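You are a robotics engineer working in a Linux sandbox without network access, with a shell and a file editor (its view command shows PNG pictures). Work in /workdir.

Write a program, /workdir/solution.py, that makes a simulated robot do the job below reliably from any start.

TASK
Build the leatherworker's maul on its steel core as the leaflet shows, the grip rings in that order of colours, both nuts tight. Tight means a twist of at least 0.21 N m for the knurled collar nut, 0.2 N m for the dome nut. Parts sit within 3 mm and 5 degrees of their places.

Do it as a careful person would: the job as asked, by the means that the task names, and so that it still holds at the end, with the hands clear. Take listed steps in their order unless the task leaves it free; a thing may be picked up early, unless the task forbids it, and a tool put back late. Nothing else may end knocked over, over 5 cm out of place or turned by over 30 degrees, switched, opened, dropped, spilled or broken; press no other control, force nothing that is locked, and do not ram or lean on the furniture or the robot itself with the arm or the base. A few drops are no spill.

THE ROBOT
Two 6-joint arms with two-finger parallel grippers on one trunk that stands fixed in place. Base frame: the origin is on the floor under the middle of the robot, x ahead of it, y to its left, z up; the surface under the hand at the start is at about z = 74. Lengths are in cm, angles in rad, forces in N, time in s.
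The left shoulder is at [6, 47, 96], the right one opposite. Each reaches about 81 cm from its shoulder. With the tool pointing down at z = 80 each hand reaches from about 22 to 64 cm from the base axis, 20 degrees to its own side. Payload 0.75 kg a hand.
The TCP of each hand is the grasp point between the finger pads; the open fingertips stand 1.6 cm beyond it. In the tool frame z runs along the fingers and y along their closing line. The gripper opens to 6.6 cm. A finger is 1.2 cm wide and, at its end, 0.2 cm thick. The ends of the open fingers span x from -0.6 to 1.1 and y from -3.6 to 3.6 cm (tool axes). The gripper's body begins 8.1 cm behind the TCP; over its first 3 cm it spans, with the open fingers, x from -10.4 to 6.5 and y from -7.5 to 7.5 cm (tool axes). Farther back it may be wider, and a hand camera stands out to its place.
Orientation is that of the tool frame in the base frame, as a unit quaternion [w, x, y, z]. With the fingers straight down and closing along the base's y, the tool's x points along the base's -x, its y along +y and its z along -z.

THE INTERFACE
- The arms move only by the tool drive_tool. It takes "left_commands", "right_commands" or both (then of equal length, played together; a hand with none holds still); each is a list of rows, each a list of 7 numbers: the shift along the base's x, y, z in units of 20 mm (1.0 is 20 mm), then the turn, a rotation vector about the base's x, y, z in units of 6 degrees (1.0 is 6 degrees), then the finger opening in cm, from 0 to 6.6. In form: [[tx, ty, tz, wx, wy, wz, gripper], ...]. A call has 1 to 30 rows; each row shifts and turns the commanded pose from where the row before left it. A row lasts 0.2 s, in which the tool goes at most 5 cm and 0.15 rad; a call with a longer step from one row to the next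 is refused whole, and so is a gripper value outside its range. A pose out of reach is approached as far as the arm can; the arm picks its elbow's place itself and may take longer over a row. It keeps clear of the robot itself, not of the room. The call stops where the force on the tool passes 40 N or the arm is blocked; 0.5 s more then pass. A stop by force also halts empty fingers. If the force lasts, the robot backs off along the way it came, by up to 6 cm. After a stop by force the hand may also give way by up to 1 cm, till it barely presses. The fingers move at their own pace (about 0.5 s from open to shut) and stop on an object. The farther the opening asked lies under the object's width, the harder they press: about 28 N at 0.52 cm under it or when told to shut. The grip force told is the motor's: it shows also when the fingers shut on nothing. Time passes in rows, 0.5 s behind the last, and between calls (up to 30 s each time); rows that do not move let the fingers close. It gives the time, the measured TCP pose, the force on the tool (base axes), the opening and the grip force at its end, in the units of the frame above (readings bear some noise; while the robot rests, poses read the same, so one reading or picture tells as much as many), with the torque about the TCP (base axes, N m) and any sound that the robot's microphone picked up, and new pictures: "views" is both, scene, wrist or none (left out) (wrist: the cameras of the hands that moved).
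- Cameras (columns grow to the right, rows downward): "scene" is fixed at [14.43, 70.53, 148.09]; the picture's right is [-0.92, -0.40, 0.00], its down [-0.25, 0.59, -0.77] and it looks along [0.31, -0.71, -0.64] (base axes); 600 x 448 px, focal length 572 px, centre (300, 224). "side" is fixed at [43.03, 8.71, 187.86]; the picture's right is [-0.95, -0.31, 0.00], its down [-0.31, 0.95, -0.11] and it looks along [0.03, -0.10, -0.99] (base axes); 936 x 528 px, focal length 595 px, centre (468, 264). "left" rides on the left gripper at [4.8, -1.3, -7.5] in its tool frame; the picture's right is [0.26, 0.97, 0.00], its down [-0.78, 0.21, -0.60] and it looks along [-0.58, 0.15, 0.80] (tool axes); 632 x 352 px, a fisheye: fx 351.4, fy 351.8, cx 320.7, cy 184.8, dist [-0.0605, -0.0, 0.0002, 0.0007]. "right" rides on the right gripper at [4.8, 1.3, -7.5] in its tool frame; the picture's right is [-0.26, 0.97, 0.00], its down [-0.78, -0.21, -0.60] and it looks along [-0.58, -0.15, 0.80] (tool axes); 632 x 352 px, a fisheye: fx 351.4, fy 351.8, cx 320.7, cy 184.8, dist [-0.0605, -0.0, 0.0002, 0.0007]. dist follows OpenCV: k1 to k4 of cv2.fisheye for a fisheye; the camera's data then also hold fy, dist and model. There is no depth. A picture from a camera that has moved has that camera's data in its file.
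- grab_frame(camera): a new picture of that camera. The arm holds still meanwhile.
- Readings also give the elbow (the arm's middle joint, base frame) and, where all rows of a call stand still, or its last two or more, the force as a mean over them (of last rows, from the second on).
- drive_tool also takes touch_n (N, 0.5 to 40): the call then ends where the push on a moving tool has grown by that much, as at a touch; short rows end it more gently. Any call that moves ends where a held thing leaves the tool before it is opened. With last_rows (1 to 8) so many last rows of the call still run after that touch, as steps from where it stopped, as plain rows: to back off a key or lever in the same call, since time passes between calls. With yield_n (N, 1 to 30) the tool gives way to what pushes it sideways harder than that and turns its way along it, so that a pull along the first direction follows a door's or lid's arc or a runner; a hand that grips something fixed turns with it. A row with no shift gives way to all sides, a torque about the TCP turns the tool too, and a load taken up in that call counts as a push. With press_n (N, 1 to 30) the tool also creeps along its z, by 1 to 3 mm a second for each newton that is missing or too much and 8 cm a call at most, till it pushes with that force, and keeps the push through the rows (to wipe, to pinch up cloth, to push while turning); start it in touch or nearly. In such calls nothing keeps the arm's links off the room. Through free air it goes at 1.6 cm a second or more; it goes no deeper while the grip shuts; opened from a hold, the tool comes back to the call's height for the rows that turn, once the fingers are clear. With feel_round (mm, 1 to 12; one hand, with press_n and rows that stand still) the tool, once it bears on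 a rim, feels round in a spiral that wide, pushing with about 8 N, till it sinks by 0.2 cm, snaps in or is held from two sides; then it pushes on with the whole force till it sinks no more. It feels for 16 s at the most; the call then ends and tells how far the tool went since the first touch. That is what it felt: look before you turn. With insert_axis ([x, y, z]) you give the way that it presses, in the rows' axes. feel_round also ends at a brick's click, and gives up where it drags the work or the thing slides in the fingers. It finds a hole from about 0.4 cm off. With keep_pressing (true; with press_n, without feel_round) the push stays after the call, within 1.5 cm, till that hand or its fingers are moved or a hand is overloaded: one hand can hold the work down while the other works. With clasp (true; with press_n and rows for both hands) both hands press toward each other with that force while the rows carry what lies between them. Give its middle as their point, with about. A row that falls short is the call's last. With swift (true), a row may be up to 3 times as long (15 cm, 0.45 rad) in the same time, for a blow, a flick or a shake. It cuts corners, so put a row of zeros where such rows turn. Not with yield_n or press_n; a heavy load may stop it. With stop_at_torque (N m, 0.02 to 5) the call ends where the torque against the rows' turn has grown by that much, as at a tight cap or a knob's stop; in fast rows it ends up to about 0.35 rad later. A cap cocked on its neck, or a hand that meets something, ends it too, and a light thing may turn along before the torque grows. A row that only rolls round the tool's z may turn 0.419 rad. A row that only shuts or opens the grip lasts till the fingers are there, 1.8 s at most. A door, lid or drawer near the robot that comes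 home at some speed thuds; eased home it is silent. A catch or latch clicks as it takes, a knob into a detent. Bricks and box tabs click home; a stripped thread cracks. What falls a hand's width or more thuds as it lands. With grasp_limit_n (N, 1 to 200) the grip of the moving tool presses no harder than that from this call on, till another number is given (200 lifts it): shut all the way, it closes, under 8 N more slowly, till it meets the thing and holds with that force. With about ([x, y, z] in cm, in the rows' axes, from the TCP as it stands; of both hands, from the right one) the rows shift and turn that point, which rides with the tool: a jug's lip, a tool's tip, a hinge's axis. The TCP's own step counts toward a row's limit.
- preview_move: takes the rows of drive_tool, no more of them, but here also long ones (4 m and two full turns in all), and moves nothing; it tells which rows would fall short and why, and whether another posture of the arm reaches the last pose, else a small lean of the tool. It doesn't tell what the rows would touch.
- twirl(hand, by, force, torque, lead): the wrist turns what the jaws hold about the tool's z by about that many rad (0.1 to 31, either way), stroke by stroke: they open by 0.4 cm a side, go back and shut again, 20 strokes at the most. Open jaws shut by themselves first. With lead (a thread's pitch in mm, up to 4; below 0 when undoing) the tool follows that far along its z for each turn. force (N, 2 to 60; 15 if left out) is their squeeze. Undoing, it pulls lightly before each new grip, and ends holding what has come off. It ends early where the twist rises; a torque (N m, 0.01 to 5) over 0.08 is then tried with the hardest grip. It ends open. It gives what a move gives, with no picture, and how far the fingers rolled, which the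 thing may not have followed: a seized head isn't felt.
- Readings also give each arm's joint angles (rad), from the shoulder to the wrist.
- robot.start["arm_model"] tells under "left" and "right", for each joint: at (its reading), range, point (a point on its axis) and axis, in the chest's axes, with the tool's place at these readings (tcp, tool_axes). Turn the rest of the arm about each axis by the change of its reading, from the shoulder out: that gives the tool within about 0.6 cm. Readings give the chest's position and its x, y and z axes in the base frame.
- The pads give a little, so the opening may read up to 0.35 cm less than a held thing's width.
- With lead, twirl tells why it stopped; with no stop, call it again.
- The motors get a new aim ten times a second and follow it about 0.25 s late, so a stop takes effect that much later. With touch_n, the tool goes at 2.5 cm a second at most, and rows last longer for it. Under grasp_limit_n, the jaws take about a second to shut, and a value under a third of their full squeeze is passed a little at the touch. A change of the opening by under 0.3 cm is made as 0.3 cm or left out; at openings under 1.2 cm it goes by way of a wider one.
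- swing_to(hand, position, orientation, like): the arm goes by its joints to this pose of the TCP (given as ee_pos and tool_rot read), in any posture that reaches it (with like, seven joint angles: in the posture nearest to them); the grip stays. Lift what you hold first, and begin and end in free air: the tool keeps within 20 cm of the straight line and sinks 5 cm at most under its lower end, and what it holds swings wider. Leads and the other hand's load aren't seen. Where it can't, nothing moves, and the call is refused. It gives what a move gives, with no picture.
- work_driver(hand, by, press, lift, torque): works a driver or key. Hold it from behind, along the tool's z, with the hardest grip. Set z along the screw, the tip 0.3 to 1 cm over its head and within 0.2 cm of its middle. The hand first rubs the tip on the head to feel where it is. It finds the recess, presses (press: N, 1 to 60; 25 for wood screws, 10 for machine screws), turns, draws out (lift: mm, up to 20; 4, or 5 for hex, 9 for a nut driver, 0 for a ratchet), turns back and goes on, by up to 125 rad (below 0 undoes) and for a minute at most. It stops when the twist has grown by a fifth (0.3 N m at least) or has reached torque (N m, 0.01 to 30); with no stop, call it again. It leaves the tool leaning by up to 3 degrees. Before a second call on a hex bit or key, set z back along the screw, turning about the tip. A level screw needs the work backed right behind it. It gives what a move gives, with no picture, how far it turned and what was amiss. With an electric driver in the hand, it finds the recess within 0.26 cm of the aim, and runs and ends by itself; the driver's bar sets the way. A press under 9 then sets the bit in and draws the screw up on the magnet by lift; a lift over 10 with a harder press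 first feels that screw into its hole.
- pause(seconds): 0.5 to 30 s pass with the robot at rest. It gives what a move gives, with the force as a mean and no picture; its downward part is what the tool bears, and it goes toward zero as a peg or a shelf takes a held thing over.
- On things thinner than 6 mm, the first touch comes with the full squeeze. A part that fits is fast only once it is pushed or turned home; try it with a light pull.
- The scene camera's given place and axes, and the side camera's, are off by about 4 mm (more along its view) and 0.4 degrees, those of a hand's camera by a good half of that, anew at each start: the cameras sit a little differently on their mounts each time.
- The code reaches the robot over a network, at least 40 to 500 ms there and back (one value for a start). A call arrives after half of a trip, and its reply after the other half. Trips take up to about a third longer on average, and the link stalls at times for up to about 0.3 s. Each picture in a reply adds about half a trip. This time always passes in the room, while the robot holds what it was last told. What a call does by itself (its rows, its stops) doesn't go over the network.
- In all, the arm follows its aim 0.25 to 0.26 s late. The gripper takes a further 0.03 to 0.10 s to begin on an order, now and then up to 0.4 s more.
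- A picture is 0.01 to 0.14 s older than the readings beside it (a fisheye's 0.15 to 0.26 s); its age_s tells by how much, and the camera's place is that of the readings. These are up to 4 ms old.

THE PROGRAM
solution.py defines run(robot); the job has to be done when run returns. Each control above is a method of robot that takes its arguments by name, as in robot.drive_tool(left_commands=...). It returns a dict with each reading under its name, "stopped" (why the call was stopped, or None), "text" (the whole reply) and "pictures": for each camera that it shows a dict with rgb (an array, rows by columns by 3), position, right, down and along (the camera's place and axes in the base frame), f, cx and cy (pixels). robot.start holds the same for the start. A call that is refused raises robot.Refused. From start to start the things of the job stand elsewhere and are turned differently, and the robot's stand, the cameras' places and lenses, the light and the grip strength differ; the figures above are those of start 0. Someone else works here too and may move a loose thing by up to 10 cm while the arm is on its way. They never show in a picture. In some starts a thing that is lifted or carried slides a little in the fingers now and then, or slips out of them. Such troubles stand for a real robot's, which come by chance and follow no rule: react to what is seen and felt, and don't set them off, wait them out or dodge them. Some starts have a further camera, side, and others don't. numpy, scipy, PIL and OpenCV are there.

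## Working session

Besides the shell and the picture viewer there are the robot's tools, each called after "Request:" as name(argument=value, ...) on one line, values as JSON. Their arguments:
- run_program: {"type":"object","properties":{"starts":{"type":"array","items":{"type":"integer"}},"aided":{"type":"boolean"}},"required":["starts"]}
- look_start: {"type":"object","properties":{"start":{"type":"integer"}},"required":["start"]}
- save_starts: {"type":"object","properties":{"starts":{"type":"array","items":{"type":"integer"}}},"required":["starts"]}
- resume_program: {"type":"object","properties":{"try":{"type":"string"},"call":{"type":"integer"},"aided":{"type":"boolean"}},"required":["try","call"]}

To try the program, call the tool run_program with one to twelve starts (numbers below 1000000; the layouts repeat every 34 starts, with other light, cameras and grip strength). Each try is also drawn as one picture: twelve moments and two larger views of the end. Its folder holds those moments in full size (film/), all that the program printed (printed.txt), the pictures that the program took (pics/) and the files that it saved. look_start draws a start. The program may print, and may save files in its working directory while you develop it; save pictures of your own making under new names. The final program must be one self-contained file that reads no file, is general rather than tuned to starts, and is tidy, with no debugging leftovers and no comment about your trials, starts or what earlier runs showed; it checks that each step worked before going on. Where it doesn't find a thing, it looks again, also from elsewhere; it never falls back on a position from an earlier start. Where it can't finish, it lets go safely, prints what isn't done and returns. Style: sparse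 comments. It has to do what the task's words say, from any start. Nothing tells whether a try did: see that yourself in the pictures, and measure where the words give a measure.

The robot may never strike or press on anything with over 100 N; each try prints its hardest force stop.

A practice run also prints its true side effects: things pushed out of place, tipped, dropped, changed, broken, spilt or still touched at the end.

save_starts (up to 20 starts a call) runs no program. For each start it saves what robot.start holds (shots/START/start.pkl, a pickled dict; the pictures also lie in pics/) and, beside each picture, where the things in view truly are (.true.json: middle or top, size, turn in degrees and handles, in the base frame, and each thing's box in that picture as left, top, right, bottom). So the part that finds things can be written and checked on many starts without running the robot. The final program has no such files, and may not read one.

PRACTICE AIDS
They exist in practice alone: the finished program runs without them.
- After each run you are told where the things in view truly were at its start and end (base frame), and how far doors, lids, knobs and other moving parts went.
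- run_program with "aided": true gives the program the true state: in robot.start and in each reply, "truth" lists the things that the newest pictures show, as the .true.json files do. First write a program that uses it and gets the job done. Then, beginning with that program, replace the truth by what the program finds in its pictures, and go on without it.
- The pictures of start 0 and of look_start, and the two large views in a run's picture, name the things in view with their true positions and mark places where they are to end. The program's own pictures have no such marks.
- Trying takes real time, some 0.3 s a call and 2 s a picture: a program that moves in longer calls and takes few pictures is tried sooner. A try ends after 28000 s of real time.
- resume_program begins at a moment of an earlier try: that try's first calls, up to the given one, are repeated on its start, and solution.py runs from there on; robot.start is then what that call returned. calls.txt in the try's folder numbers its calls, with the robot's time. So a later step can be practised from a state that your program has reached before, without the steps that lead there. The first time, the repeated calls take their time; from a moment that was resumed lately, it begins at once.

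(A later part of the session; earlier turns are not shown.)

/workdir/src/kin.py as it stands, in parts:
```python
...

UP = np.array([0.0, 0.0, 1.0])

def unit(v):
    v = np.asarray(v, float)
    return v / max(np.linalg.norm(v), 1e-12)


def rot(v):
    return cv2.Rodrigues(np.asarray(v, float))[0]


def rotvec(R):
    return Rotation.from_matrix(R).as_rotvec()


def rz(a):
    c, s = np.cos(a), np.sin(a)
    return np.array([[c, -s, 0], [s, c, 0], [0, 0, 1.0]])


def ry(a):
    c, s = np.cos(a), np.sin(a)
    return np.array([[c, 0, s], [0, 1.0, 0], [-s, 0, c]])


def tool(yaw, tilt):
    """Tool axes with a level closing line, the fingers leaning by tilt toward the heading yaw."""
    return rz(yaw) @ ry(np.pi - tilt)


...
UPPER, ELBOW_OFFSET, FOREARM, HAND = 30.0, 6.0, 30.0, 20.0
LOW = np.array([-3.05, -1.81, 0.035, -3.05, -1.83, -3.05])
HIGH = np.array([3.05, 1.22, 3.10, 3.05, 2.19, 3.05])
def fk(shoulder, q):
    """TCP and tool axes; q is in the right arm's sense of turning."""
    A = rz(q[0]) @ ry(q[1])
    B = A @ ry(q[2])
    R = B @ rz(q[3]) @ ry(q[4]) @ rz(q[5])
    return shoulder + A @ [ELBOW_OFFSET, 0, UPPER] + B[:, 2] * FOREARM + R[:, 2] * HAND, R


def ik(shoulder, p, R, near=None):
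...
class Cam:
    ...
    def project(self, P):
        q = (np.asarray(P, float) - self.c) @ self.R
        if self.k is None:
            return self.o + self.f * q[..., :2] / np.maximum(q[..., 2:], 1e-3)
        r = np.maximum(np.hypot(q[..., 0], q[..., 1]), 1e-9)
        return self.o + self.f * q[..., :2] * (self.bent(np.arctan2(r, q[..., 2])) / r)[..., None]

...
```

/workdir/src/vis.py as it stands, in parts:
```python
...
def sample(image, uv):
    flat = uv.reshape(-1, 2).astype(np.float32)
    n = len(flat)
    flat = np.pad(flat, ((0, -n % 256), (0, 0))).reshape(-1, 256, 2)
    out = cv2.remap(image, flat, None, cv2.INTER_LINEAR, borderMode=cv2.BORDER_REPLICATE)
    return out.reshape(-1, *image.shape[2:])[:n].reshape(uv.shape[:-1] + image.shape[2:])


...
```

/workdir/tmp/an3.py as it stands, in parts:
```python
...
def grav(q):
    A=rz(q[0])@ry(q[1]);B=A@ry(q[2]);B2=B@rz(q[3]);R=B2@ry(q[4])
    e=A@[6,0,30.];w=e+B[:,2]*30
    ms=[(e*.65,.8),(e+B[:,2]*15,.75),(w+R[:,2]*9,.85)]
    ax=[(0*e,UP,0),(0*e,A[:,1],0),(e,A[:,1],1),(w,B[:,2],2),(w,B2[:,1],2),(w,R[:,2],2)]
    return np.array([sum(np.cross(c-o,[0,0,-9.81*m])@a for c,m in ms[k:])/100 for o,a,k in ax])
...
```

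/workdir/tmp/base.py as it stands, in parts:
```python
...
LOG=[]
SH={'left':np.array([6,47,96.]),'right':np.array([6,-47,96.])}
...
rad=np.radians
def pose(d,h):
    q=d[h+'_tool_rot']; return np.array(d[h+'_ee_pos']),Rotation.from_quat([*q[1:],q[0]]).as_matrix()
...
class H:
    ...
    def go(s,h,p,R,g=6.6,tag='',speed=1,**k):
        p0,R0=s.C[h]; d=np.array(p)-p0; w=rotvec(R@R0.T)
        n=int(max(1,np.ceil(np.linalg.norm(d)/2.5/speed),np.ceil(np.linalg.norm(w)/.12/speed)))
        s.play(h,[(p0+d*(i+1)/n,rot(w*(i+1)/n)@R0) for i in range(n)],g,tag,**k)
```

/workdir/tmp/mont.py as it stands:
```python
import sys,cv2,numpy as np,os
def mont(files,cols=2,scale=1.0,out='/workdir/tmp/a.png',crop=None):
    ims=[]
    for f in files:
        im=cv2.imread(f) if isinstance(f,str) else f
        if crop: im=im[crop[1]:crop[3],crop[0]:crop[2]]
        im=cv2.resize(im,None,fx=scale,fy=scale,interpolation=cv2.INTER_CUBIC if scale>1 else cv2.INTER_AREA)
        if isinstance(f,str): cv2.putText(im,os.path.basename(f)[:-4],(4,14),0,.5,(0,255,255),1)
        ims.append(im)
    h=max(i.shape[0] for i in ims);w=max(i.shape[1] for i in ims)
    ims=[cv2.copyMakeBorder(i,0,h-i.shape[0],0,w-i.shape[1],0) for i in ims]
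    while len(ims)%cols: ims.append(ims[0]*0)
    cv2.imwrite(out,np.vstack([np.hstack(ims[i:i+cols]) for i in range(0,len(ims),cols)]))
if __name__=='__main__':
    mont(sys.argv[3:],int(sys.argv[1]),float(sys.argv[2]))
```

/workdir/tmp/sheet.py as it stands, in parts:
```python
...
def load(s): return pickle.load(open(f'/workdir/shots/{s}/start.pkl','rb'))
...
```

View /workdir/tmp/a.png

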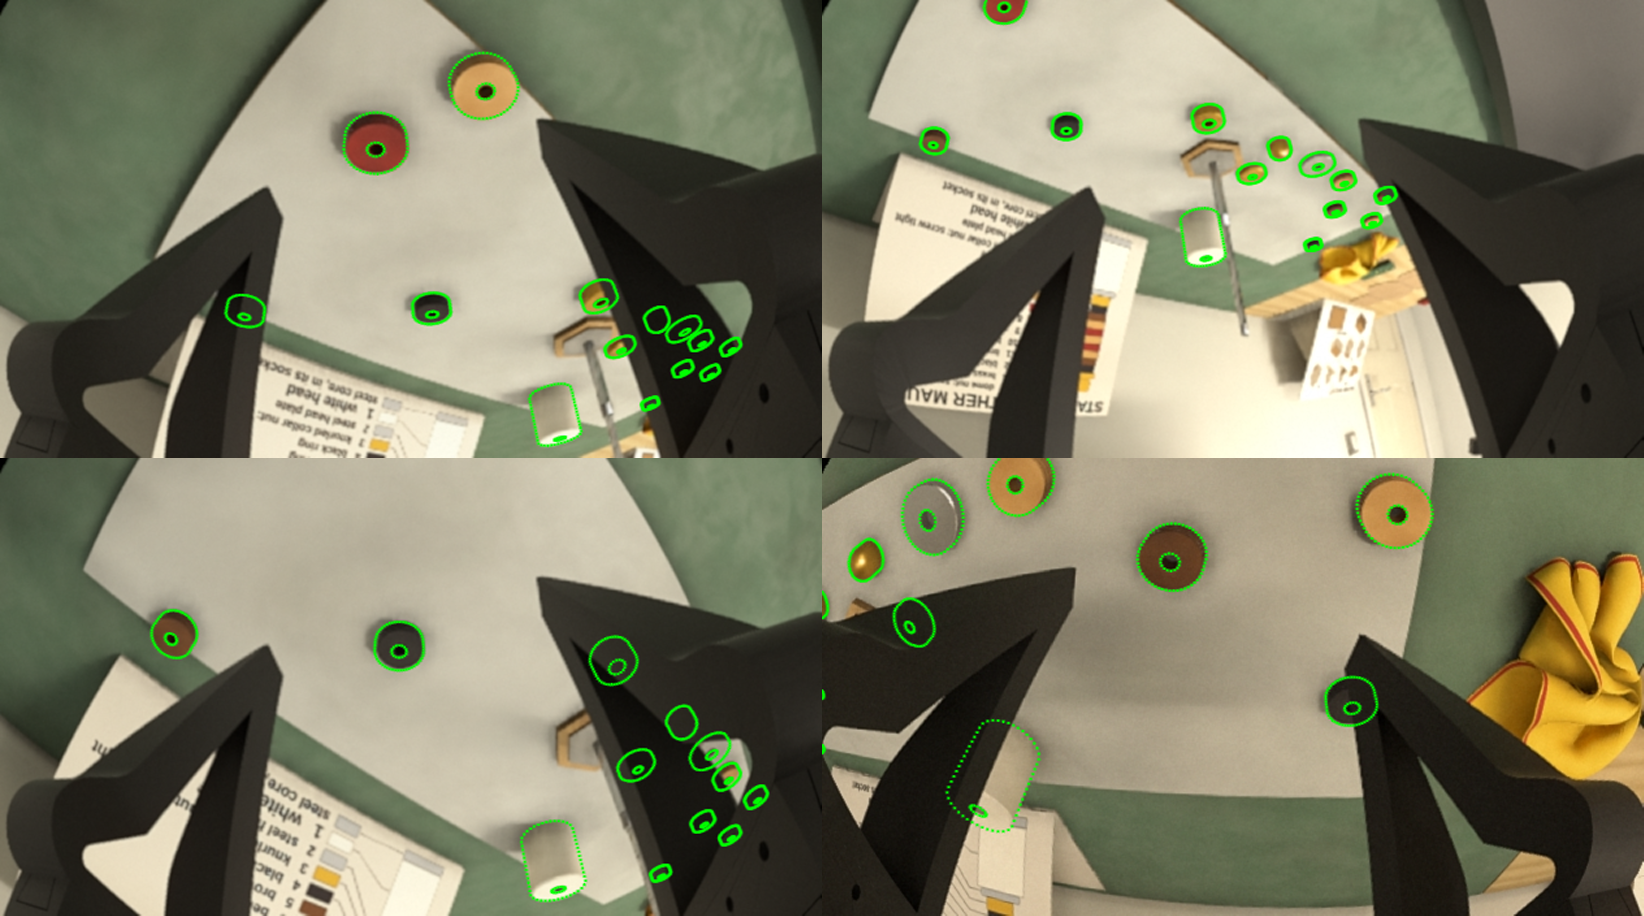

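```bash
cd /workdir; cat > tmp/an6.py <<'E'
exec(open('/workdir/tmp/dbg.py').read())
exec(open('/workdir/tmp/an3.py').read().split('def grav')[1].join(['def grav','']).split('for run,s')[0])
out=pickle.load(open('tmp/pnp.pkl','rb'))
for s in out:
  for hand in('right','left'):
    D=[d for d in out[s] if d[0]==hand]
    pre=[]
    for h,q,Q,(p,R),Rc,cc,Pw,U,x,pic in D:
        pf,Rf=fk(SH[h],q);pre.append((q,grav(q),np.sign(q-Q-np.mean([d[1]-d[2] for d in D],0)),Rf.T@Rc,Rf.T@(cc-pf),Pw,U,pic))
    def model(x,use):
        res=[]
        for q,g,sg,Rm,cm,Pw,U,pic in pre:
            dq=x[:6]+use[0]*x[12:18]*g+use[1]*x[18:24]*sg+use[2]*x[24:30]*(q-[.5,0,1.9,0,1,0])
            p,R=fk(SH[hand]+use[3]*x[30:33],q+dq)
            p=p+use[3]*R@x[33:36];R=R@rot(use[4]*x[36:39])
            res.append((Cam(pic,R@rot(x[6:9])@Rm,p+R@(cm+x[9:12])).project(Pw)-U).ravel())
        return np.r_[np.concatenate(res),x[:6]*10,x[6:9]/.004,x[9:12]/.2,x[12:30]*20,x[30:36]*.5,x[36:]*10]
    for use in ((0,0,0,0,0),(0,0,0,1,1),(1,0,0,0,0),(0,1,0,0,0),(0,0,1,0,0),(1,1,1,1,1)):
        r=least_squares(model,np.zeros(39),args=(use,),loss='soft_l1');x=r.x;f=r.fun[:-39]
        print(s,hand,use,'rms %.2f'%np.sqrt((f**2).mean()),'off',np.degrees(x[:6]),'mount',np.degrees(x[6:9]),x[9:12])
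        if sum(use)==5 or use[3]: print('     sag',np.degrees(x[12:18]),'lash',np.degrees(x[18:24]),'gain',x[24:30]*100,'base',x[30:33],'tool',x[33:36],np.degrees(x[36:]))
E
time python3 tmp/an6.py
```

```text
5 right (0, 0, 0, 0, 0) rms 0.65 off [-0.04  0.31  0.08 -0.25 -0.21  2.5 ] mount [ 0.07  0.08 -0.02] [ 0.18  0.45 -0.52]
5 right (0, 0, 0, 1, 1) rms 0.64 off [ 0.06  0.29  0.28 -0.24 -0.29  1.27] mount [ 0.  0. -0.] [ 0.  0. -0.]
     sag [ 0. -0. -0. -0. -0.  0.] lash [ 0. -0. -0. -0. -0.  0.] gain [-0. -0. -0. -0. -0.  0.] base [ 0.17 -0.02  0.27] tool [ 0.25  0.47 -0.37] [0.12 0.03 1.27]
5 right (1, 0, 0, 0, 0) rms 0.64 off [-0.03  0.11  0.09 -0.23 -0.24  2.5 ] mount [ 0.07  0.09 -0.02] [ 0.15  0.42 -0.49]
5 right (0, 1, 0, 0, 0) rms 0.64 off [-0.04  0.3   0.1  -0.25 -0.23  2.51] mount [ 0.08  0.08 -0.02] [ 0.17  0.44 -0.53]
5 right (0, 0, 1, 0, 0) rms 0.63 off [-0.02  0.12  0.19 -0.22 -0.22  2.5 ] mount [ 0.06  0.08 -0.02] [ 0.17  0.4  -0.42]
5 right (1, 1, 1, 1, 1) rms 0.62 off [ 0.09 -0.6   0.51 -0.17 -0.24  1.26] mount [ 0.  0. -0.] [ 0.  0. -0.]
     sag [ 0.    0.05  0.06 -0.38  0.05 -0.  ] lash [-0.01  0.    0.   -0.    0.01 -0.03] gain [ 0.04  0.09  0.07 -0.79 -0.06 -0.14] base [0.33 0.02 0.15] tool [ 0.25  0.45 -0.25] [0.14 0.06 1.26]
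5 left (0, 0, 0, 0, 0) rms 0.49 off [ 0.04 -0.3   0.2  -1.2  -1.14  0.16] mount [-0.27 -0.13 -0.02] [0.2  0.52 0.23]
5 left (0, 0, 0, 1, 1) rms 0.30 off [ 0.39  0.15 -0.26 -1.11 -1.18  0.18] mount [-0. -0. -0.] [0.   0.01 0.  ]
     sag [ 0.  0. -0. -0. -0. -0.] lash [-0. -0.  0. -0. -0. -0.] gain [-0. -0.  0.  0. -0. -0.] base [-0.46 -0.12  0.  ] tool [0.12 0.67 0.12] [ 0.01 -0.09  0.18]
5 left (1, 0, 0, 0, 0) rms 0.45 off [ 0.01 -0.92  0.48 -1.15 -1.37  0.1 ] mount [-0.15 -0.04 -0.02] [0.12 0.58 0.31]
5 left (0, 1, 0, 0, 0) rms 0.46 off [ 0.02 -0.4   0.41 -1.16 -1.35  0.12] mount [-0.16 -0.06 -0.02] [0.14 0.54 0.19]
5 left (0, 0, 1, 0, 0) rms 0.43 off [ 0.19 -0.59  0.48 -1.18 -1.25  0.14] mount [-0.14 -0.06 -0.02] [0.12 0.59 0.28]
5 left (1, 1, 1, 1, 1) rms 0.27 off [ 0.33  0.6   0.03 -1.03 -1.18  0.2 ] mount [-0. -0. -0.] [ 0.    0.01 -0.  ]
     sag [ 0.   -0.08 -0.13 -0.66  0.05 -0.  ] lash [ 0.   -0.01  0.05 -0.01  0.03 -0.01] gain [-0.17 -0.01 -0.41 -0.26 -0.05 -0.1 ] base [-0.55 -0.11 -0.21] tool [ 0.09  0.64 -0.03] [ 0.06 -0.05  0.2 ]
7 right (0, 0, 0, 0, 0) rms 0.50 off [-0.81  0.06  0.12  1.99 -0.31 -0.05] mount [ 0.16  0.04 -0.01] [ 0.48  0.09 -0.37]
7 right (0, 0, 0, 1, 1) rms 0.45 off [-0.65  0.13  0.24  2.06 -0.46  0.02] mount [ 0.  0. -0.] [ 0.  0. -0.]
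     sag [-0.  0.  0. -0.  0.  0.] lash [-0.  0.  0.  0.  0.  0.] gain [-0. -0. -0. -0. -0. -0.] base [ 0.09 -0.18  0.27] tool [ 0.48  0.13 -0.21] [0.24 0.07 0.02]
7 right (1, 0, 0, 0, 0) rms 0.46 off [-0.77 -0.37  0.38  1.99 -0.4  -0.02] mount [0.14 0.14 0.  ] [ 0.41  0.03 -0.33]
7 right (0, 1, 0, 0, 0) rms 0.48 off [-0.79  0.02  0.17  1.97 -0.35 -0.03] mount [ 0.16  0.04 -0.01] [ 0.48  0.08 -0.37]
7 right (0, 0, 1, 0, 0) rms 0.45 off [-0.75 -0.09  0.29  1.99 -0.38  0.02] mount [0.17 0.1  0.  ] [ 0.44  0.04 -0.37]
7 right (1, 1, 1, 1, 1) rms 0.40 off [-0.61 -0.72  0.68  2.04 -0.47  0.06] mount [-0.  0. -0.] [ 0.  0. -0.]
     sag [-0.    0.05  0.   -1.03  0.51  0.  ] lash [ 0.01  0.01  0.01  0.01 -0.    0.02] gain [ 0.2   0.49  0.31 -1.3   0.39  0.09] base [ 0.29 -0.12  0.19] tool [ 0.47  0.15 -0.12] [0.26 0.11 0.06]
7 left (0, 0, 0, 0, 0) rms 0.73 off [-0.98 -0.37  0.28  1.36 -1.26  1.45] mount [-0.34 -0.09  0.02] [ 0.05 -0.12  0.27]
7 left (0, 0, 0, 1, 1) rms 0.42 off [-0.22  0.2  -0.47  1.48 -1.13  0.97] mount [-0.  0.  0.] [-0.  0. -0.]
     sag [-0. -0. -0. -0. -0.  0.] lash [ 0.  0.  0. -0.  0. -0.] gain [-0. -0.  0. -0. -0.  0.] base [-0.79 -0.37 -0.29] tool [-0.04  0.15 -0.07] [ 0.09 -0.05  0.97]
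7 left (1, 0, 0, 0, 0) rms 0.65 off [-0.98 -0.9   0.22  1.45 -1.56  1.4 ] mount [-0.19 -0.14  0.02] [-0.04 -0.07  0.36]
7 left (0, 1, 0, 0, 0) rms 0.66 off [-0.8  -0.41  0.43  1.3  -1.49  1.65] mount [-0.26 -0.03  0.02] [-0.01 -0.2   0.29]
7 left (0, 0, 1, 0, 0) rms 0.67 off [-1.05 -0.47  0.66  1.42 -1.63  1.48] mount [-0.14 -0.08  0.02] [-0.03 -0.07  0.27]
7 left (1, 1, 1, 1, 1) rms 0.36 off [-0.39  0.44 -0.84  1.46 -1.12  0.97] mount [ 0. -0.  0.] [ 0.  0. -0.]
     sag [ 0.    0.02  0.02  0.29 -0.04  0.  ] lash [ 0.03  0.01 -0.12 -0.02 -0.19  0.06] gain [-0.36 -0.57 -0.1   0.4  -0.18  0.21] base [-0.88 -0.36 -0.22] tool [ 0.02  0.12 -0.06] [ 0.11 -0.06  0.97]
real	0m33.368s
user	0m51.121s
sys	0m0.099s
```

```bash
cd /workdir; cat > tmp/exp3.py <<'E'
def run(robot):
    h=H(robot)
    def show(t,hand='right'):
        p,R=pose(h.last,hand);print(t,'meas-cmd',np.round(p-h.C[hand][0],2),np.round(np.degrees(rotvec(R@h.C[hand][1].T)),2),h.last['stopped'],h.last[hand+'_force'],h.last['clock'])
    h.go('left',[38,20,108],tool(rad(-80),rad(54)))
    for yaw,g in ((0,6.6),(90,6.6),(90,3.4)):
        h.go('right',[38,-10,99],tool(rad(yaw),0),g,still=3)
        r=robot.grab_frame(camera='left');LOG.append(('look',dict(h.last),{k:v for k,v in r['pictures']['left'].items()}))
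    h.go('right',[33,-25,90],tool(rad(40),rad(10)),6.6);show('before swing')
    P=np.array([32,-30,84.]);R=tool(rad(35),rad(10));q=Rotation.from_matrix(R).as_quat()
    h.last=robot.swing_to(hand='right',position=list(map(float,P)),orientation=[float(v) for v in (q[3],*q[:3])]);h.C['right']=P,R;show('swing')
    print(h.last['text'][:300])
    for dz in (0,3,0,-3):
        h.go('right',P+[0,0,dz],R,still=2);show('z%d'%dz)
    h.go('right',P+[0,0,-13],R,touch_n=5);show('touch');print(pose(h.last,'right')[0],h.last['text'][:200])
    h.C['right']=pose(h.last,'right');P,R=h.C['right']
    for dz in (0,2,4,7,10,7,4):
        h.go('right',P+[0,0,dz],R,still=2);show('z%d'%dz)
    for dz in (2,1,0,-1,-2,-3,-4,-5):
        h.go('right',P+[0,0,dz],R,still=2);show('z%d'%dz)
    for dz in (0,10,7):
        h.go('right',P+[0,0,dz],R,still=2);show('z%d'%dz)
    pickle.dump(LOG,open('log.pkl','wb'))
E
cat src/kin.py tmp/base.py tmp/exp3.py > solution.py
```

```text
(no output)
```

Request:
run_program(starts=[5])

```text
start 5: the program ran to its end; ended at 45 s after 32 calls; force stops 3, the hardest at 60 N; side effects: none; picture: runs/005_start5/film.png
truly, at the start (base frame, cm): maul head middle [61.9, 6.5, 78.5], turned 149.0 degrees; head plate middle [42.8, 8.1, 75.6], turned 25.0 degrees; leather grip ring middle [56.1, -20.9, 75.7], turned 37.0 degrees; leather grip ring middle [47.1, 22.2, 75.7], turned 165.0 degrees; leather grip ring middle [40.3, -32.6, 75.7], turned -144.0 degrees; leather grip ring middle [39.1, 25.4, 75.7], turned -165.0 degrees; leather grip ring middle [44.5, 32.6, 75.7], turned -7.0 degrees; leather grip ring middle [46.6, -34.4, 75.7], turned 10.0 degrees; leather grip ring middle [42.1, 14.9, 75.7], turned 35.0 degrees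; leather grip ring middle [65.9, -32.6, 75.7], turned 165.0 degrees; leather grip ring middle [56.3, 31.7, 75.7], turned 67.0 degrees; brass pommel middle [49.8, 2.9, 75.6], turned 148.0 degrees; knurled collar nut middle [46.2, -10.1, 75.9], turned 61.0 degrees; dome nut middle [44.1, 0.6, 76.2], turned -46.0 degrees; maul core middle [51.0, -3.5, 86.0], turned -90.0 degrees; maul board middle [53.0, -3.5, 74.9], turned -90.0 degrees
truly, at the end (base frame, cm): maul head middle [61.9, 6.5, 78.5], turned 149.0 degrees; head plate middle [42.8, 8.1, 75.6], turned 25.0 degrees; leather grip ring middle [56.1, -20.9, 75.7], turned 37.0 degrees; leather grip ring middle [47.1, 22.2, 75.7], turned 165.0 degrees; leather grip ring middle [40.3, -32.6, 75.7], turned -144.0 degrees; leather grip ring middle [39.1, 25.4, 75.7], turned -165.0 degrees; leather grip ring middle [44.5, 32.6, 75.7], turned -7.0 degrees; leather grip ring middle [46.6, -34.4, 75.7], turned 10.0 degrees; leather grip ring middle [42.1, 14.9, 75.7], turned 35.0 degrees; leather grip ring middle [65.9, -32.6, 75.7], turned 165.0 degrees; leather grip ring middle [56.3, 31.7, 75.7], turned 67.0 degrees; brass pommel middle [49.8, 2.9, 75.6], turned 148.0 degrees; knurled collar nut middle [46.2, -10.1, 75.9], turned 61.0 degrees; dome nut middle [44.1, 0.6, 76.2], turned -46.0 degrees; maul core middle [51.0, -3.5, 86.0], turned -90.0 degrees; maul board middle [53.0, -3.5, 74.9], turned -90.0 degrees
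74, 0.682, -0.299]
left_force: [-1.5, -0.6, 0.0]
left_wrist_torque: [-0.01, -0.05, 0.13]
left_width: 6.59
left_finger_force: 0
z0 meas-cmd [0.   0.   0.01] [-0.01 -0.    0.11] None [-2.2, -0.5, 2.2] 24.7
z2 meas-cmd [-0.34 -0.24 -0.68] [-0.7   0.98  0.33] None [1.6, 1.4, -4.1] 25.8
z4 meas-cmd [-0.48 -0.34 -0.81] [-0.76  1.2   0.33] None [-1.3, -0.5, -3.7] 27.0
z7 meas-cmd [-0.39 -0.26 -0.82] [-0.76  1.2   0.33] None [-0.8, -0.7, -4.0] 28.3
z10 meas-cmd [-0.34 -0.27 -0.85] [-0.91  1.27  0.33] None [-0.1, 0.5, -3.6] 29.7
z7 meas-cmd [0.34 0.18 0.45] [ 0.37 -0.49  0.26] None [0.1, 0.2, 2.2] 31.1
z4 meas-cmd [0.27 0.14 0.48] [ 0.22 -0.43  0.39] None [0.7, 1.1, 1.3] 32.4
z2 meas-cmd [0.31 0.15 0.49] [ 0.28 -0.65  0.5 ] None [0.9, 1.0, 2.1] 33.6
z1 meas-cmd [0.36 0.18 0.47] [ 0.29 -0.65  0.39] None [-0.2, 0.5, 3.2] 34.7
z0 meas-cmd [0.32 0.15 0.47] [ 0.29 -0.65  0.39] None [1.5, 1.2, 2.1] 35.9
z-1 meas-cmd [0.27 0.12 0.96] [ 0.28 -0.65  0.5 ] None [-9.8, -8.1, 36.6] 37.0
STOP  stopped in row 2 (right hand): the force on the tool passed its limit at 60 N (the readings are from after the stop); the commanded pose is now the measured one
z-2 meas-cmd [0.25 0.12 1.97] [ 0.32 -0.76  0.49] stopped in row 2 (right hand): the force on the tool passed its limit at 60 N (the readings are from after the stop); the commanded pose is now the measured one [-7.3, -7.0, 24.5] 37.9
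z-3 meas-cmd [0.31 0.15 2.98] [ 0.75 -0.72 -0.42] None [-14.2, -9.3, 35.1] 39.0
STOP  stopped in row 1 (right hand): the force on the tool passed its limit at 44 N (the readings are from after the stop); the commanded pose is now the measured one
z-4 meas-cmd [0.35 0.16 4.01] [ 0.82 -0.8  -1.04] stopped in row 1 (right hand): the force on the tool passed its limit at 44 N (the readings are from after the stop); the commanded pose is now the measured one [-3.8, -2.2, 10.8] 39.8
STOP  stopped in row 3 (right hand): the force on the tool passed its limit at 44 N (the readings are from after the stop); the commanded pose is now the measured one
z-5 meas-cmd [0.39 0.16 5.03] [ 1.   -1.08 -2.1 ] stopped in row 3 (right hand): the force on the tool passed its limit at 44 N (the readings are from after the stop); the commanded pose is now the measured one [-4.2, -2.1, 11.8] 40.9
z0 meas-cmd [-0.09 -0.19  4.22] [ 0.31 -0.1  -1.77] None [-0.1, -0.6, -3.2] 42.3
z10 meas-cmd [0.18 0.03 4.09] [ 0.14 -0.03 -1.56] None [0.6, 0.4, -3.8] 44.0
z7 meas-cmd [0.63 0.41 5.44] [ 1.49 -1.67 -1.47] None [0.1, 0.5, 3.1] 45.4
```

```bash
cd /workdir; grep -v '^left_\|^clock' runs/005_start5/printed.txt | head -14 | cut -c1-330; cat > tmp/an7.py <<'E'
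exec(open('/workdir/tmp/dbg.py').read())
L=[l for l in pickle.load(open('runs/005_start5/log.pkl','rb')) if l[0]=='look']
ims=[]
for _,r,pic in L:
    cam=Cam(pic);p,R=pose(r,'right')
    d=R.T@unit(p-cam.c);ax=0 if abs(d[1])>abs(d[0]) else 1
    a,z=np.meshgrid(np.arange(-14,14,.05),np.arange(-24,4,.05))
    P=p+a[...,None]*R[:,ax]+z[...,None]*R[:,2]
    im=sample(pic['rgb'],cam.project(P))[:,:,::-1];im=(255*(im/255.)**.55).astype(np.uint8).copy()
    for k in range(-14,14,2): cv2.line(im,((k+14)*20,0),((k+14)*20,560),(0,0,255) if k==0 else (255,200,0),1) ;cv2.putText(im,str(k),((k+14)*20,555),0,.4,(0,0,255))
    for k in range(-24,4,2): cv2.line(im,(0,(k+24)*20),(560,(k+24)*20),(0,0,255) if k==0 else (255,200,0),1);cv2.putText(im,str(k),(0,(k+24)*20),0,.4,(0,0,255))
    ims.append(im);print(R.T@(cam.c-p))
mont(ims,3)
E
python3 tmp/an7.py
```

```text
before swing meas-cmd [-0.33 -0.15 -0.05] [0.   1.69 0.24] None [3.7, 2.8, -1.1] 14.1
swing meas-cmd [-0.02  0.18  0.16] [0.11 0.29 0.18] None [0.5, 0.8, 2.7] 15.2
z0 meas-cmd [-0.08  0.04  0.03] [-0.03  0.36  0.18] None [-0.3, 0.2, 2.3] 16.3
z3 meas-cmd [-0.58 -0.34 -1.27] [-1.03  1.97  0.26] None [-0.3, 0.2, -3.4] 17.7
z0 meas-cmd [ 0.    0.05 -0.02] [-0.    0.25  0.17] None [1.6, -0.1, 3.2] 19.0
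z-3 meas-cmd [-0.07 -0.01  0.01] [-0.02  0.24  0.43] None [0.8, 1.2, 1.4] 20.4
STOP  stopped in row 3 (right hand): the force on the tool changed by as much as was asked; the commanded pose now lies on the row's line, as far along as the tool got
touch meas-cmd [ 0.03 -0.01  4.75] [-0.04  0.13 -0.31] stopped in row 3 (right hand): the force on the tool changed by as much as was asked; the commanded pose now lies on the row's line, as far along as the tool got [-2.6, -0.1, 2.3] 23.5
[ 32.03 -30.01  75.75] clock: 23.5
z0 meas-cmd [0.   0.   0.01] [-0.01 -0.    0.11] None [-2.2, -0.5, 2.2] 24.7
z2 meas-cmd [-0.34 -0.24 -0.68] [-0.7   0.98  0.33] None [1.6, 1.4, -4.1] 25.8
z4 meas-cmd [-0.48 -0.34 -0.81] [-0.76  1.2   0.33] None [-1.3, -0.5, -3.7] 27.0
z7 meas-cmd [-0.39 -0.26 -0.82] [-0.76  1.2   0.33] None [-0.8, -0.7, -4.0] 28.3
z10 meas-cmd [-0.34 -0.27 -0.85] [-0.91  1.27  0.33] None [-0.1, 0.5, -3.6] 29.7
[ 2.43 38.92 -9.11]
[-38.92   2.95  -9.89]
[-38.89   2.99  -9.82]
```

View /workdir/tmp/a.png

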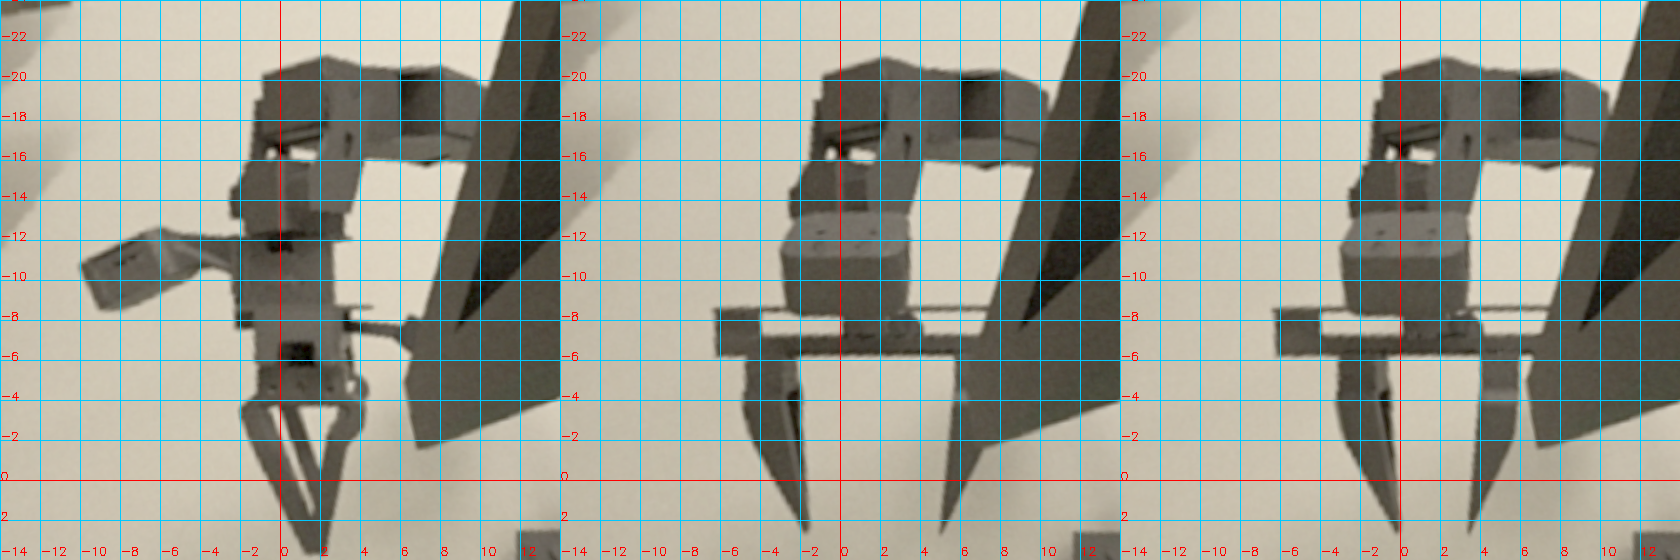

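```bash
cd /workdir; cat > src/arm.py <<'E'


class Trouble(Exception):
    pass


def jacobian(q):
    """Joint axes and, for each, the TCP's motion per radian."""
    A = rz(q[0]) @ ry(q[1])
    B = A @ ry(q[2])
    C = B @ rz(q[3]) @ ry(q[4])
    elbow = A @ [ELBOW_OFFSET, 0, UPPER]
    wrist = elbow + B[:, 2] * FOREARM
    axes = np.array([UP, A[:, 1], A[:, 1], B[:, 2], C[:, 1], C[:, 2]])
    points = np.array([0 * UP, 0 * UP, elbow, wrist, wrist, wrist])
    return np.vstack([np.cross(axes, wrist + C[:, 2] * HAND - points).T, axes.T])


def gravity(q, load):
    """Rough weight torque on the shoulder and the elbow, N m."""
    upper = ELBOW_OFFSET * np.cos(q[1]) + UPPER * np.sin(q[1])
    fore = FOREARM * np.sin(q[1] + q[2])
    hand = (ry(q[1] + q[2]) @ rz(q[3]) @ ry(q[4]))[0, 2]
    elbow = 0.75 * fore / 2 + 0.85 * (fore + 9 * hand) + load * (fore + HAND * hand)
    return 0.0981 * np.array([0, elbow + (2.1 + load) * upper, elbow, 0, 0, 0])


class Arm:
    """One arm, driven in joint space against its dead bands.

    calib holds what the pictures tell of its errors: joint offsets, base shift, hand shift, camera turn.
    The servo model (dead band of each joint, band and sag per N m, place of the commanded pose) is a Kalman filter.
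    """
    CALIB_SPREAD = np.r_[[0.02] * 3, [0.05] * 3, [0.6] * 6, [0.005] * 3]

    def __init__(self, robot, name):
        self.robot, self.name = robot, name
        self.side = 1 if name == "left" else -1
        self.signs = np.array([-self.side, 1, 1, -self.side, 1, -self.side])
        self.shoulder = np.round(robot.start["chest position"], 1) + robot.start["arm_model"][name]["point"][1]
        self.calib, self.pad_shift, self.load, self.grip = np.zeros(15), np.zeros(3), 0.0, OPEN
        self.read(robot.start)
        self.aim = self.read_pose
        self.q_aim, self.heading = self.q.copy(), np.zeros(6)
        self.servo = np.array([3, 10, 8, 4, 4.5, 3.5, 1.4, 3.4, 2.4]) * 1e-3
        self.cov = np.diag(np.r_[[0.8] * 3, [0.02] * 3, np.array([1.5, 3, 3, 1.5, 1.5, 2, 0.5, 0.7, 0.7]) * 1e-3] ** 2)

    def read(self, reply):
        w, x, y, z = reply[self.name + "_tool_rot"]
        self.read_pose = np.array(reply[self.name + "_ee_pos"]), Rotation.from_quat([x, y, z, w]).as_matrix()
        self.q = np.delete(reply[self.name + "_joint angles"], 2) * self.signs
        self.width, self.force = reply[self.name + "_width"], np.array(reply[self.name + "_force"])
        self.reply = reply

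    def correction(self, q, calib):
        """The turn and shift that take what is read to ride on the hand to where it truly is."""
        p0, R0 = fk(self.shoulder, q)
        p1, R1 = fk(self.shoulder + calib[6:9], q + calib[:6])
        turn = R1 @ R0.T
        return turn, p1 + R1 @ calib[9:12] - turn @ p0

    def pose(self):
        turn, shift = self.correction(self.q, self.calib)
        R = turn @ self.read_pose[1]
        return turn @ self.read_pose[0] + shift + R @ self.pad_shift, R

    def forward(self, q):
        p, R = fk(self.shoulder + self.calib[6:9], q + self.calib[:6])
        return p + R @ (self.calib[9:12] + self.pad_shift), R

    def solve(self, p, R, near=None):
        q = ik(self.shoulder + self.calib[6:9], p - R @ (self.calib[9:12] + self.pad_shift), R, near)
        if q is None:
            return None
        q = q - self.calib[:6]
        return q if (q > LOW).all() and (q < HIGH).all() else None

    def lag_terms(self, q, heading):
        g = gravity(q, self.load)
        terms = np.zeros((6, 9))
        terms[:, :6] = -np.diag(heading)
        terms[1, 6], terms[1, 7], terms[2, 8] = -heading[1] * abs(g[1]), g[1], g[2]
        return terms

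    def lead(self, q, heading):
        """The joint command that brings the joints to q when they last moved that way."""
        return q - self.lag_terms(q, heading) @ self.servo

    def learn(self, moved):
        J = jacobian(self.q_aim)
        J[3:] = self.aim[1].T @ J[3:]
        terms = self.lag_terms(self.q, self.heading)
        error = self.q - self.q_aim - terms @ self.servo
        self.cov += np.diag(np.r_[[0.01] * 3, [2e-4] * 3, [5e-5] * 9] ** 2)
        if not moved.any():
            return
        H = np.c_[np.linalg.pinv(J, 1e-4), terms][moved]
        S = H @ self.cov @ H.T + np.eye(moved.sum()) * 0.003 ** 2
        error = error[moved]
        S *= max(1, error @ np.linalg.solve(S, error) / (4 * moved.sum()))
        gain = self.cov @ H.T @ np.linalg.inv(S)
        self.cov -= gain @ H @ self.cov
        x = gain @ error
        self.servo += x[6:]
        self.set_aim(self.aim[0] + x[:3], self.aim[1] @ rot(x[3:6]))

    def set_aim(self, p, R):
        q = ik(self.shoulder, p, R, self.q_aim)
        self.aim, self.q_aim = (p, R), self.q_aim if q is None else q

    def send(self, commands, free=True, still=1, **options):
        """Play joint commands as rows. Gives why the call stopped, or None."""
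        rows, poses, q = [], [self.aim], self.q_aim
        for goal in commands:
            p, R = fk(self.shoulder, goal)
            size = max(np.linalg.norm(p - poses[-1][0]) / 4.2, np.linalg.norm(rotvec(R @ poses[-1][1].T)) / 0.13)
            for t in np.linspace(0, 1, int(size) + 2)[1:]:
                poses.append(fk(self.shoulder, q + t * (goal - q)))
                (p0, R0), (p1, R1) = poses[-2:]
                rows.append([*((p1 - p0) / 2), *(np.degrees(rotvec(R1 @ R0.T)) / 6), self.grip])
            q = goal
        rows += [[0] * 6 + [self.grip]] * still
        before = self.q
        for k in range(0, len(rows), 30):
            part = [[float(v) for v in row] for row in rows[k:k + 30]]
            self.read(self.robot.drive_tool(**{self.name + "_commands": part}, **options))
            if self.reply["stopped"]:
                self.q_aim = self.q
                self.set_aim(*self.read_pose)
                self.cov[:6], self.cov[:, :6] = 0, 0
                self.cov[:6, :6] = np.diag([0.5] * 3 + [0.015] * 3) ** 2
                return self.reply["stopped"]
        self.aim, self.q_aim = poses[-1], q
        if free:
            self.learn(self.driven & (abs(self.q - before) > 0.004))
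        return None

    def follow(self, path, pace=1.0, **options):
        """Go through these joint positions, leading each joint by its dead band."""
        commands, q, run = [], self.q, np.zeros(6)
        for goal in path:
            distance = np.linalg.norm(fk(0, goal)[0] - fk(0, q)[0])
            count = int(max(abs(goal - q).max() / 0.11, distance / 2.8) / pace) + 1
            step = (goal - q) / count
            for k in range(count):
                heading = np.where(abs(step) > 3e-4, np.sign(step), self.heading)
                run = np.where(heading == self.heading, run, 0) + abs(step)
                self.heading = heading
                commands.append(self.lead(q + step * (k + 1), heading))
            q = goal
        self.driven = run > 0.012
        return self.send(commands, **options)

    def nudge(self, dq, **options):
        """Turn the joints by a little; those asked for next to nothing stay stuck where they are."""
        active = abs(dq) > 5e-4
        self.heading = np.where(active, np.sign(dq), self.heading)
        onward, anew = self.q_aim + dq, self.lead(self.q + dq, 0.75 * self.heading)
        goal = np.where((onward - anew) * self.heading > 0, onward, anew)
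        self.driven = active
        return self.send([np.where(active, goal, self.q_aim)], **options)

    def settle(self, p, R, tolerance=(0.1, 0.1, 0.1), angle=0.02, tries=8, **options):
        """Creep up on a pose until it is met within the tolerances."""
        scale = np.r_[tolerance, [angle] * 3]
        for k in range(tries + 1):
            at, axes = self.pose()
            error = np.r_[p - at, rotvec(R @ axes.T)] / scale
            if max(np.linalg.norm(error[:2]), abs(error[2]), np.linalg.norm(error[3:])) < 1:
                return True
            if k == tries:
                break
            J = jacobian(self.q) / scale[:, None]
            cost = np.diag([150, 250, 200, 40, 40, 40]) * 0.5
            dq = np.linalg.lstsq(np.vstack([J, cost]), np.r_[error, np.zeros(6)], rcond=None)[0]
            if self.nudge(dq, **options):
                break
        return False

    def set_grip(self, width, **options):
        self.grip = float(np.clip(width, 0, OPEN))
        return self.send([], free=False, still=3, **options)

    def picture(self):
        return self.robot.grab_frame(camera=self.name)["pictures"][self.name]
E
sed -i 's/^UP = np.array(\[0.0, 0.0, 1.0\])/UP = np.array([0.0, 0.0, 1.0])\nOPEN = 6.6/' src/kin.py
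cat > tmp/exp4.py <<'E'
import pickle
rad=np.radians
SURVEY = [((24, 40, 100), 0, -5), ((40, 42, 101), -25, -15), ((52, 40, 101), -75, 0), ((38, 22, 102), 5, -12),
          ((33, 7, 101), -10, 0), ((24, 18, 98), -50, 10), ((30, 14, 92), 35, 5), ((31, 33, 90), -35, 20)]
def run(robot):
    arms=[Arm(robot,n) for n in('left','right')];out={'start':robot.start,'shots':[]}
    def park(a): a.follow([a.solve(np.array([22,52*a.side,104.]),tool(0,0))])
    for a in arms:
        p,R=a.pose();a.follow([a.solve(np.r_[p[:2],max(p[2],104)],R)]);park(a)
    for c in('scene','side'): out['shots'].append((c,None,robot.grab_frame(camera=c)['pictures'][c]))
    for a in arms:
        for (x,y,z),yaw,tilt in SURVEY:
            P=np.array([x,y*a.side,z],float);R=tool(rad(yaw*a.side),rad(tilt));q=a.solve(P,R)
            a.follow([q],still=2,views='wrist')
            out['shots'].append((a.name,a.q,a.reply['pictures'][a.name]))
            print(a.name,'err',np.round(a.pose()[0]-P,2),np.round((a.q-q)*1000),a.reply['stopped'])
        print(np.round(a.servo*1000,1))
        if a.name=='right':
            rng=np.random.default_rng(0)
            for k in range(12):
                P=np.array([48,-8,102.])+rng.uniform(-2,2,3);R=tool(rad(60),rad(40))
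                a.follow([a.solve(P+[0,0,2],R),a.solve(P,R)],pace=.5);e=a.pose()[0]-P;t=a.reply['clock']
                ok=a.settle(P,R,(.05,.05,.15))
                print('settle',np.round(e,2),ok,np.round(a.pose()[0]-P,2),'%.0f'%((a.reply['clock']-t)/1.0))
        park(a)
    pickle.dump(out,open('survey.pkl','wb'))
E
cat src/kin.py src/arm.py tmp/exp4.py > solution.py
```

```text
(no output)
```

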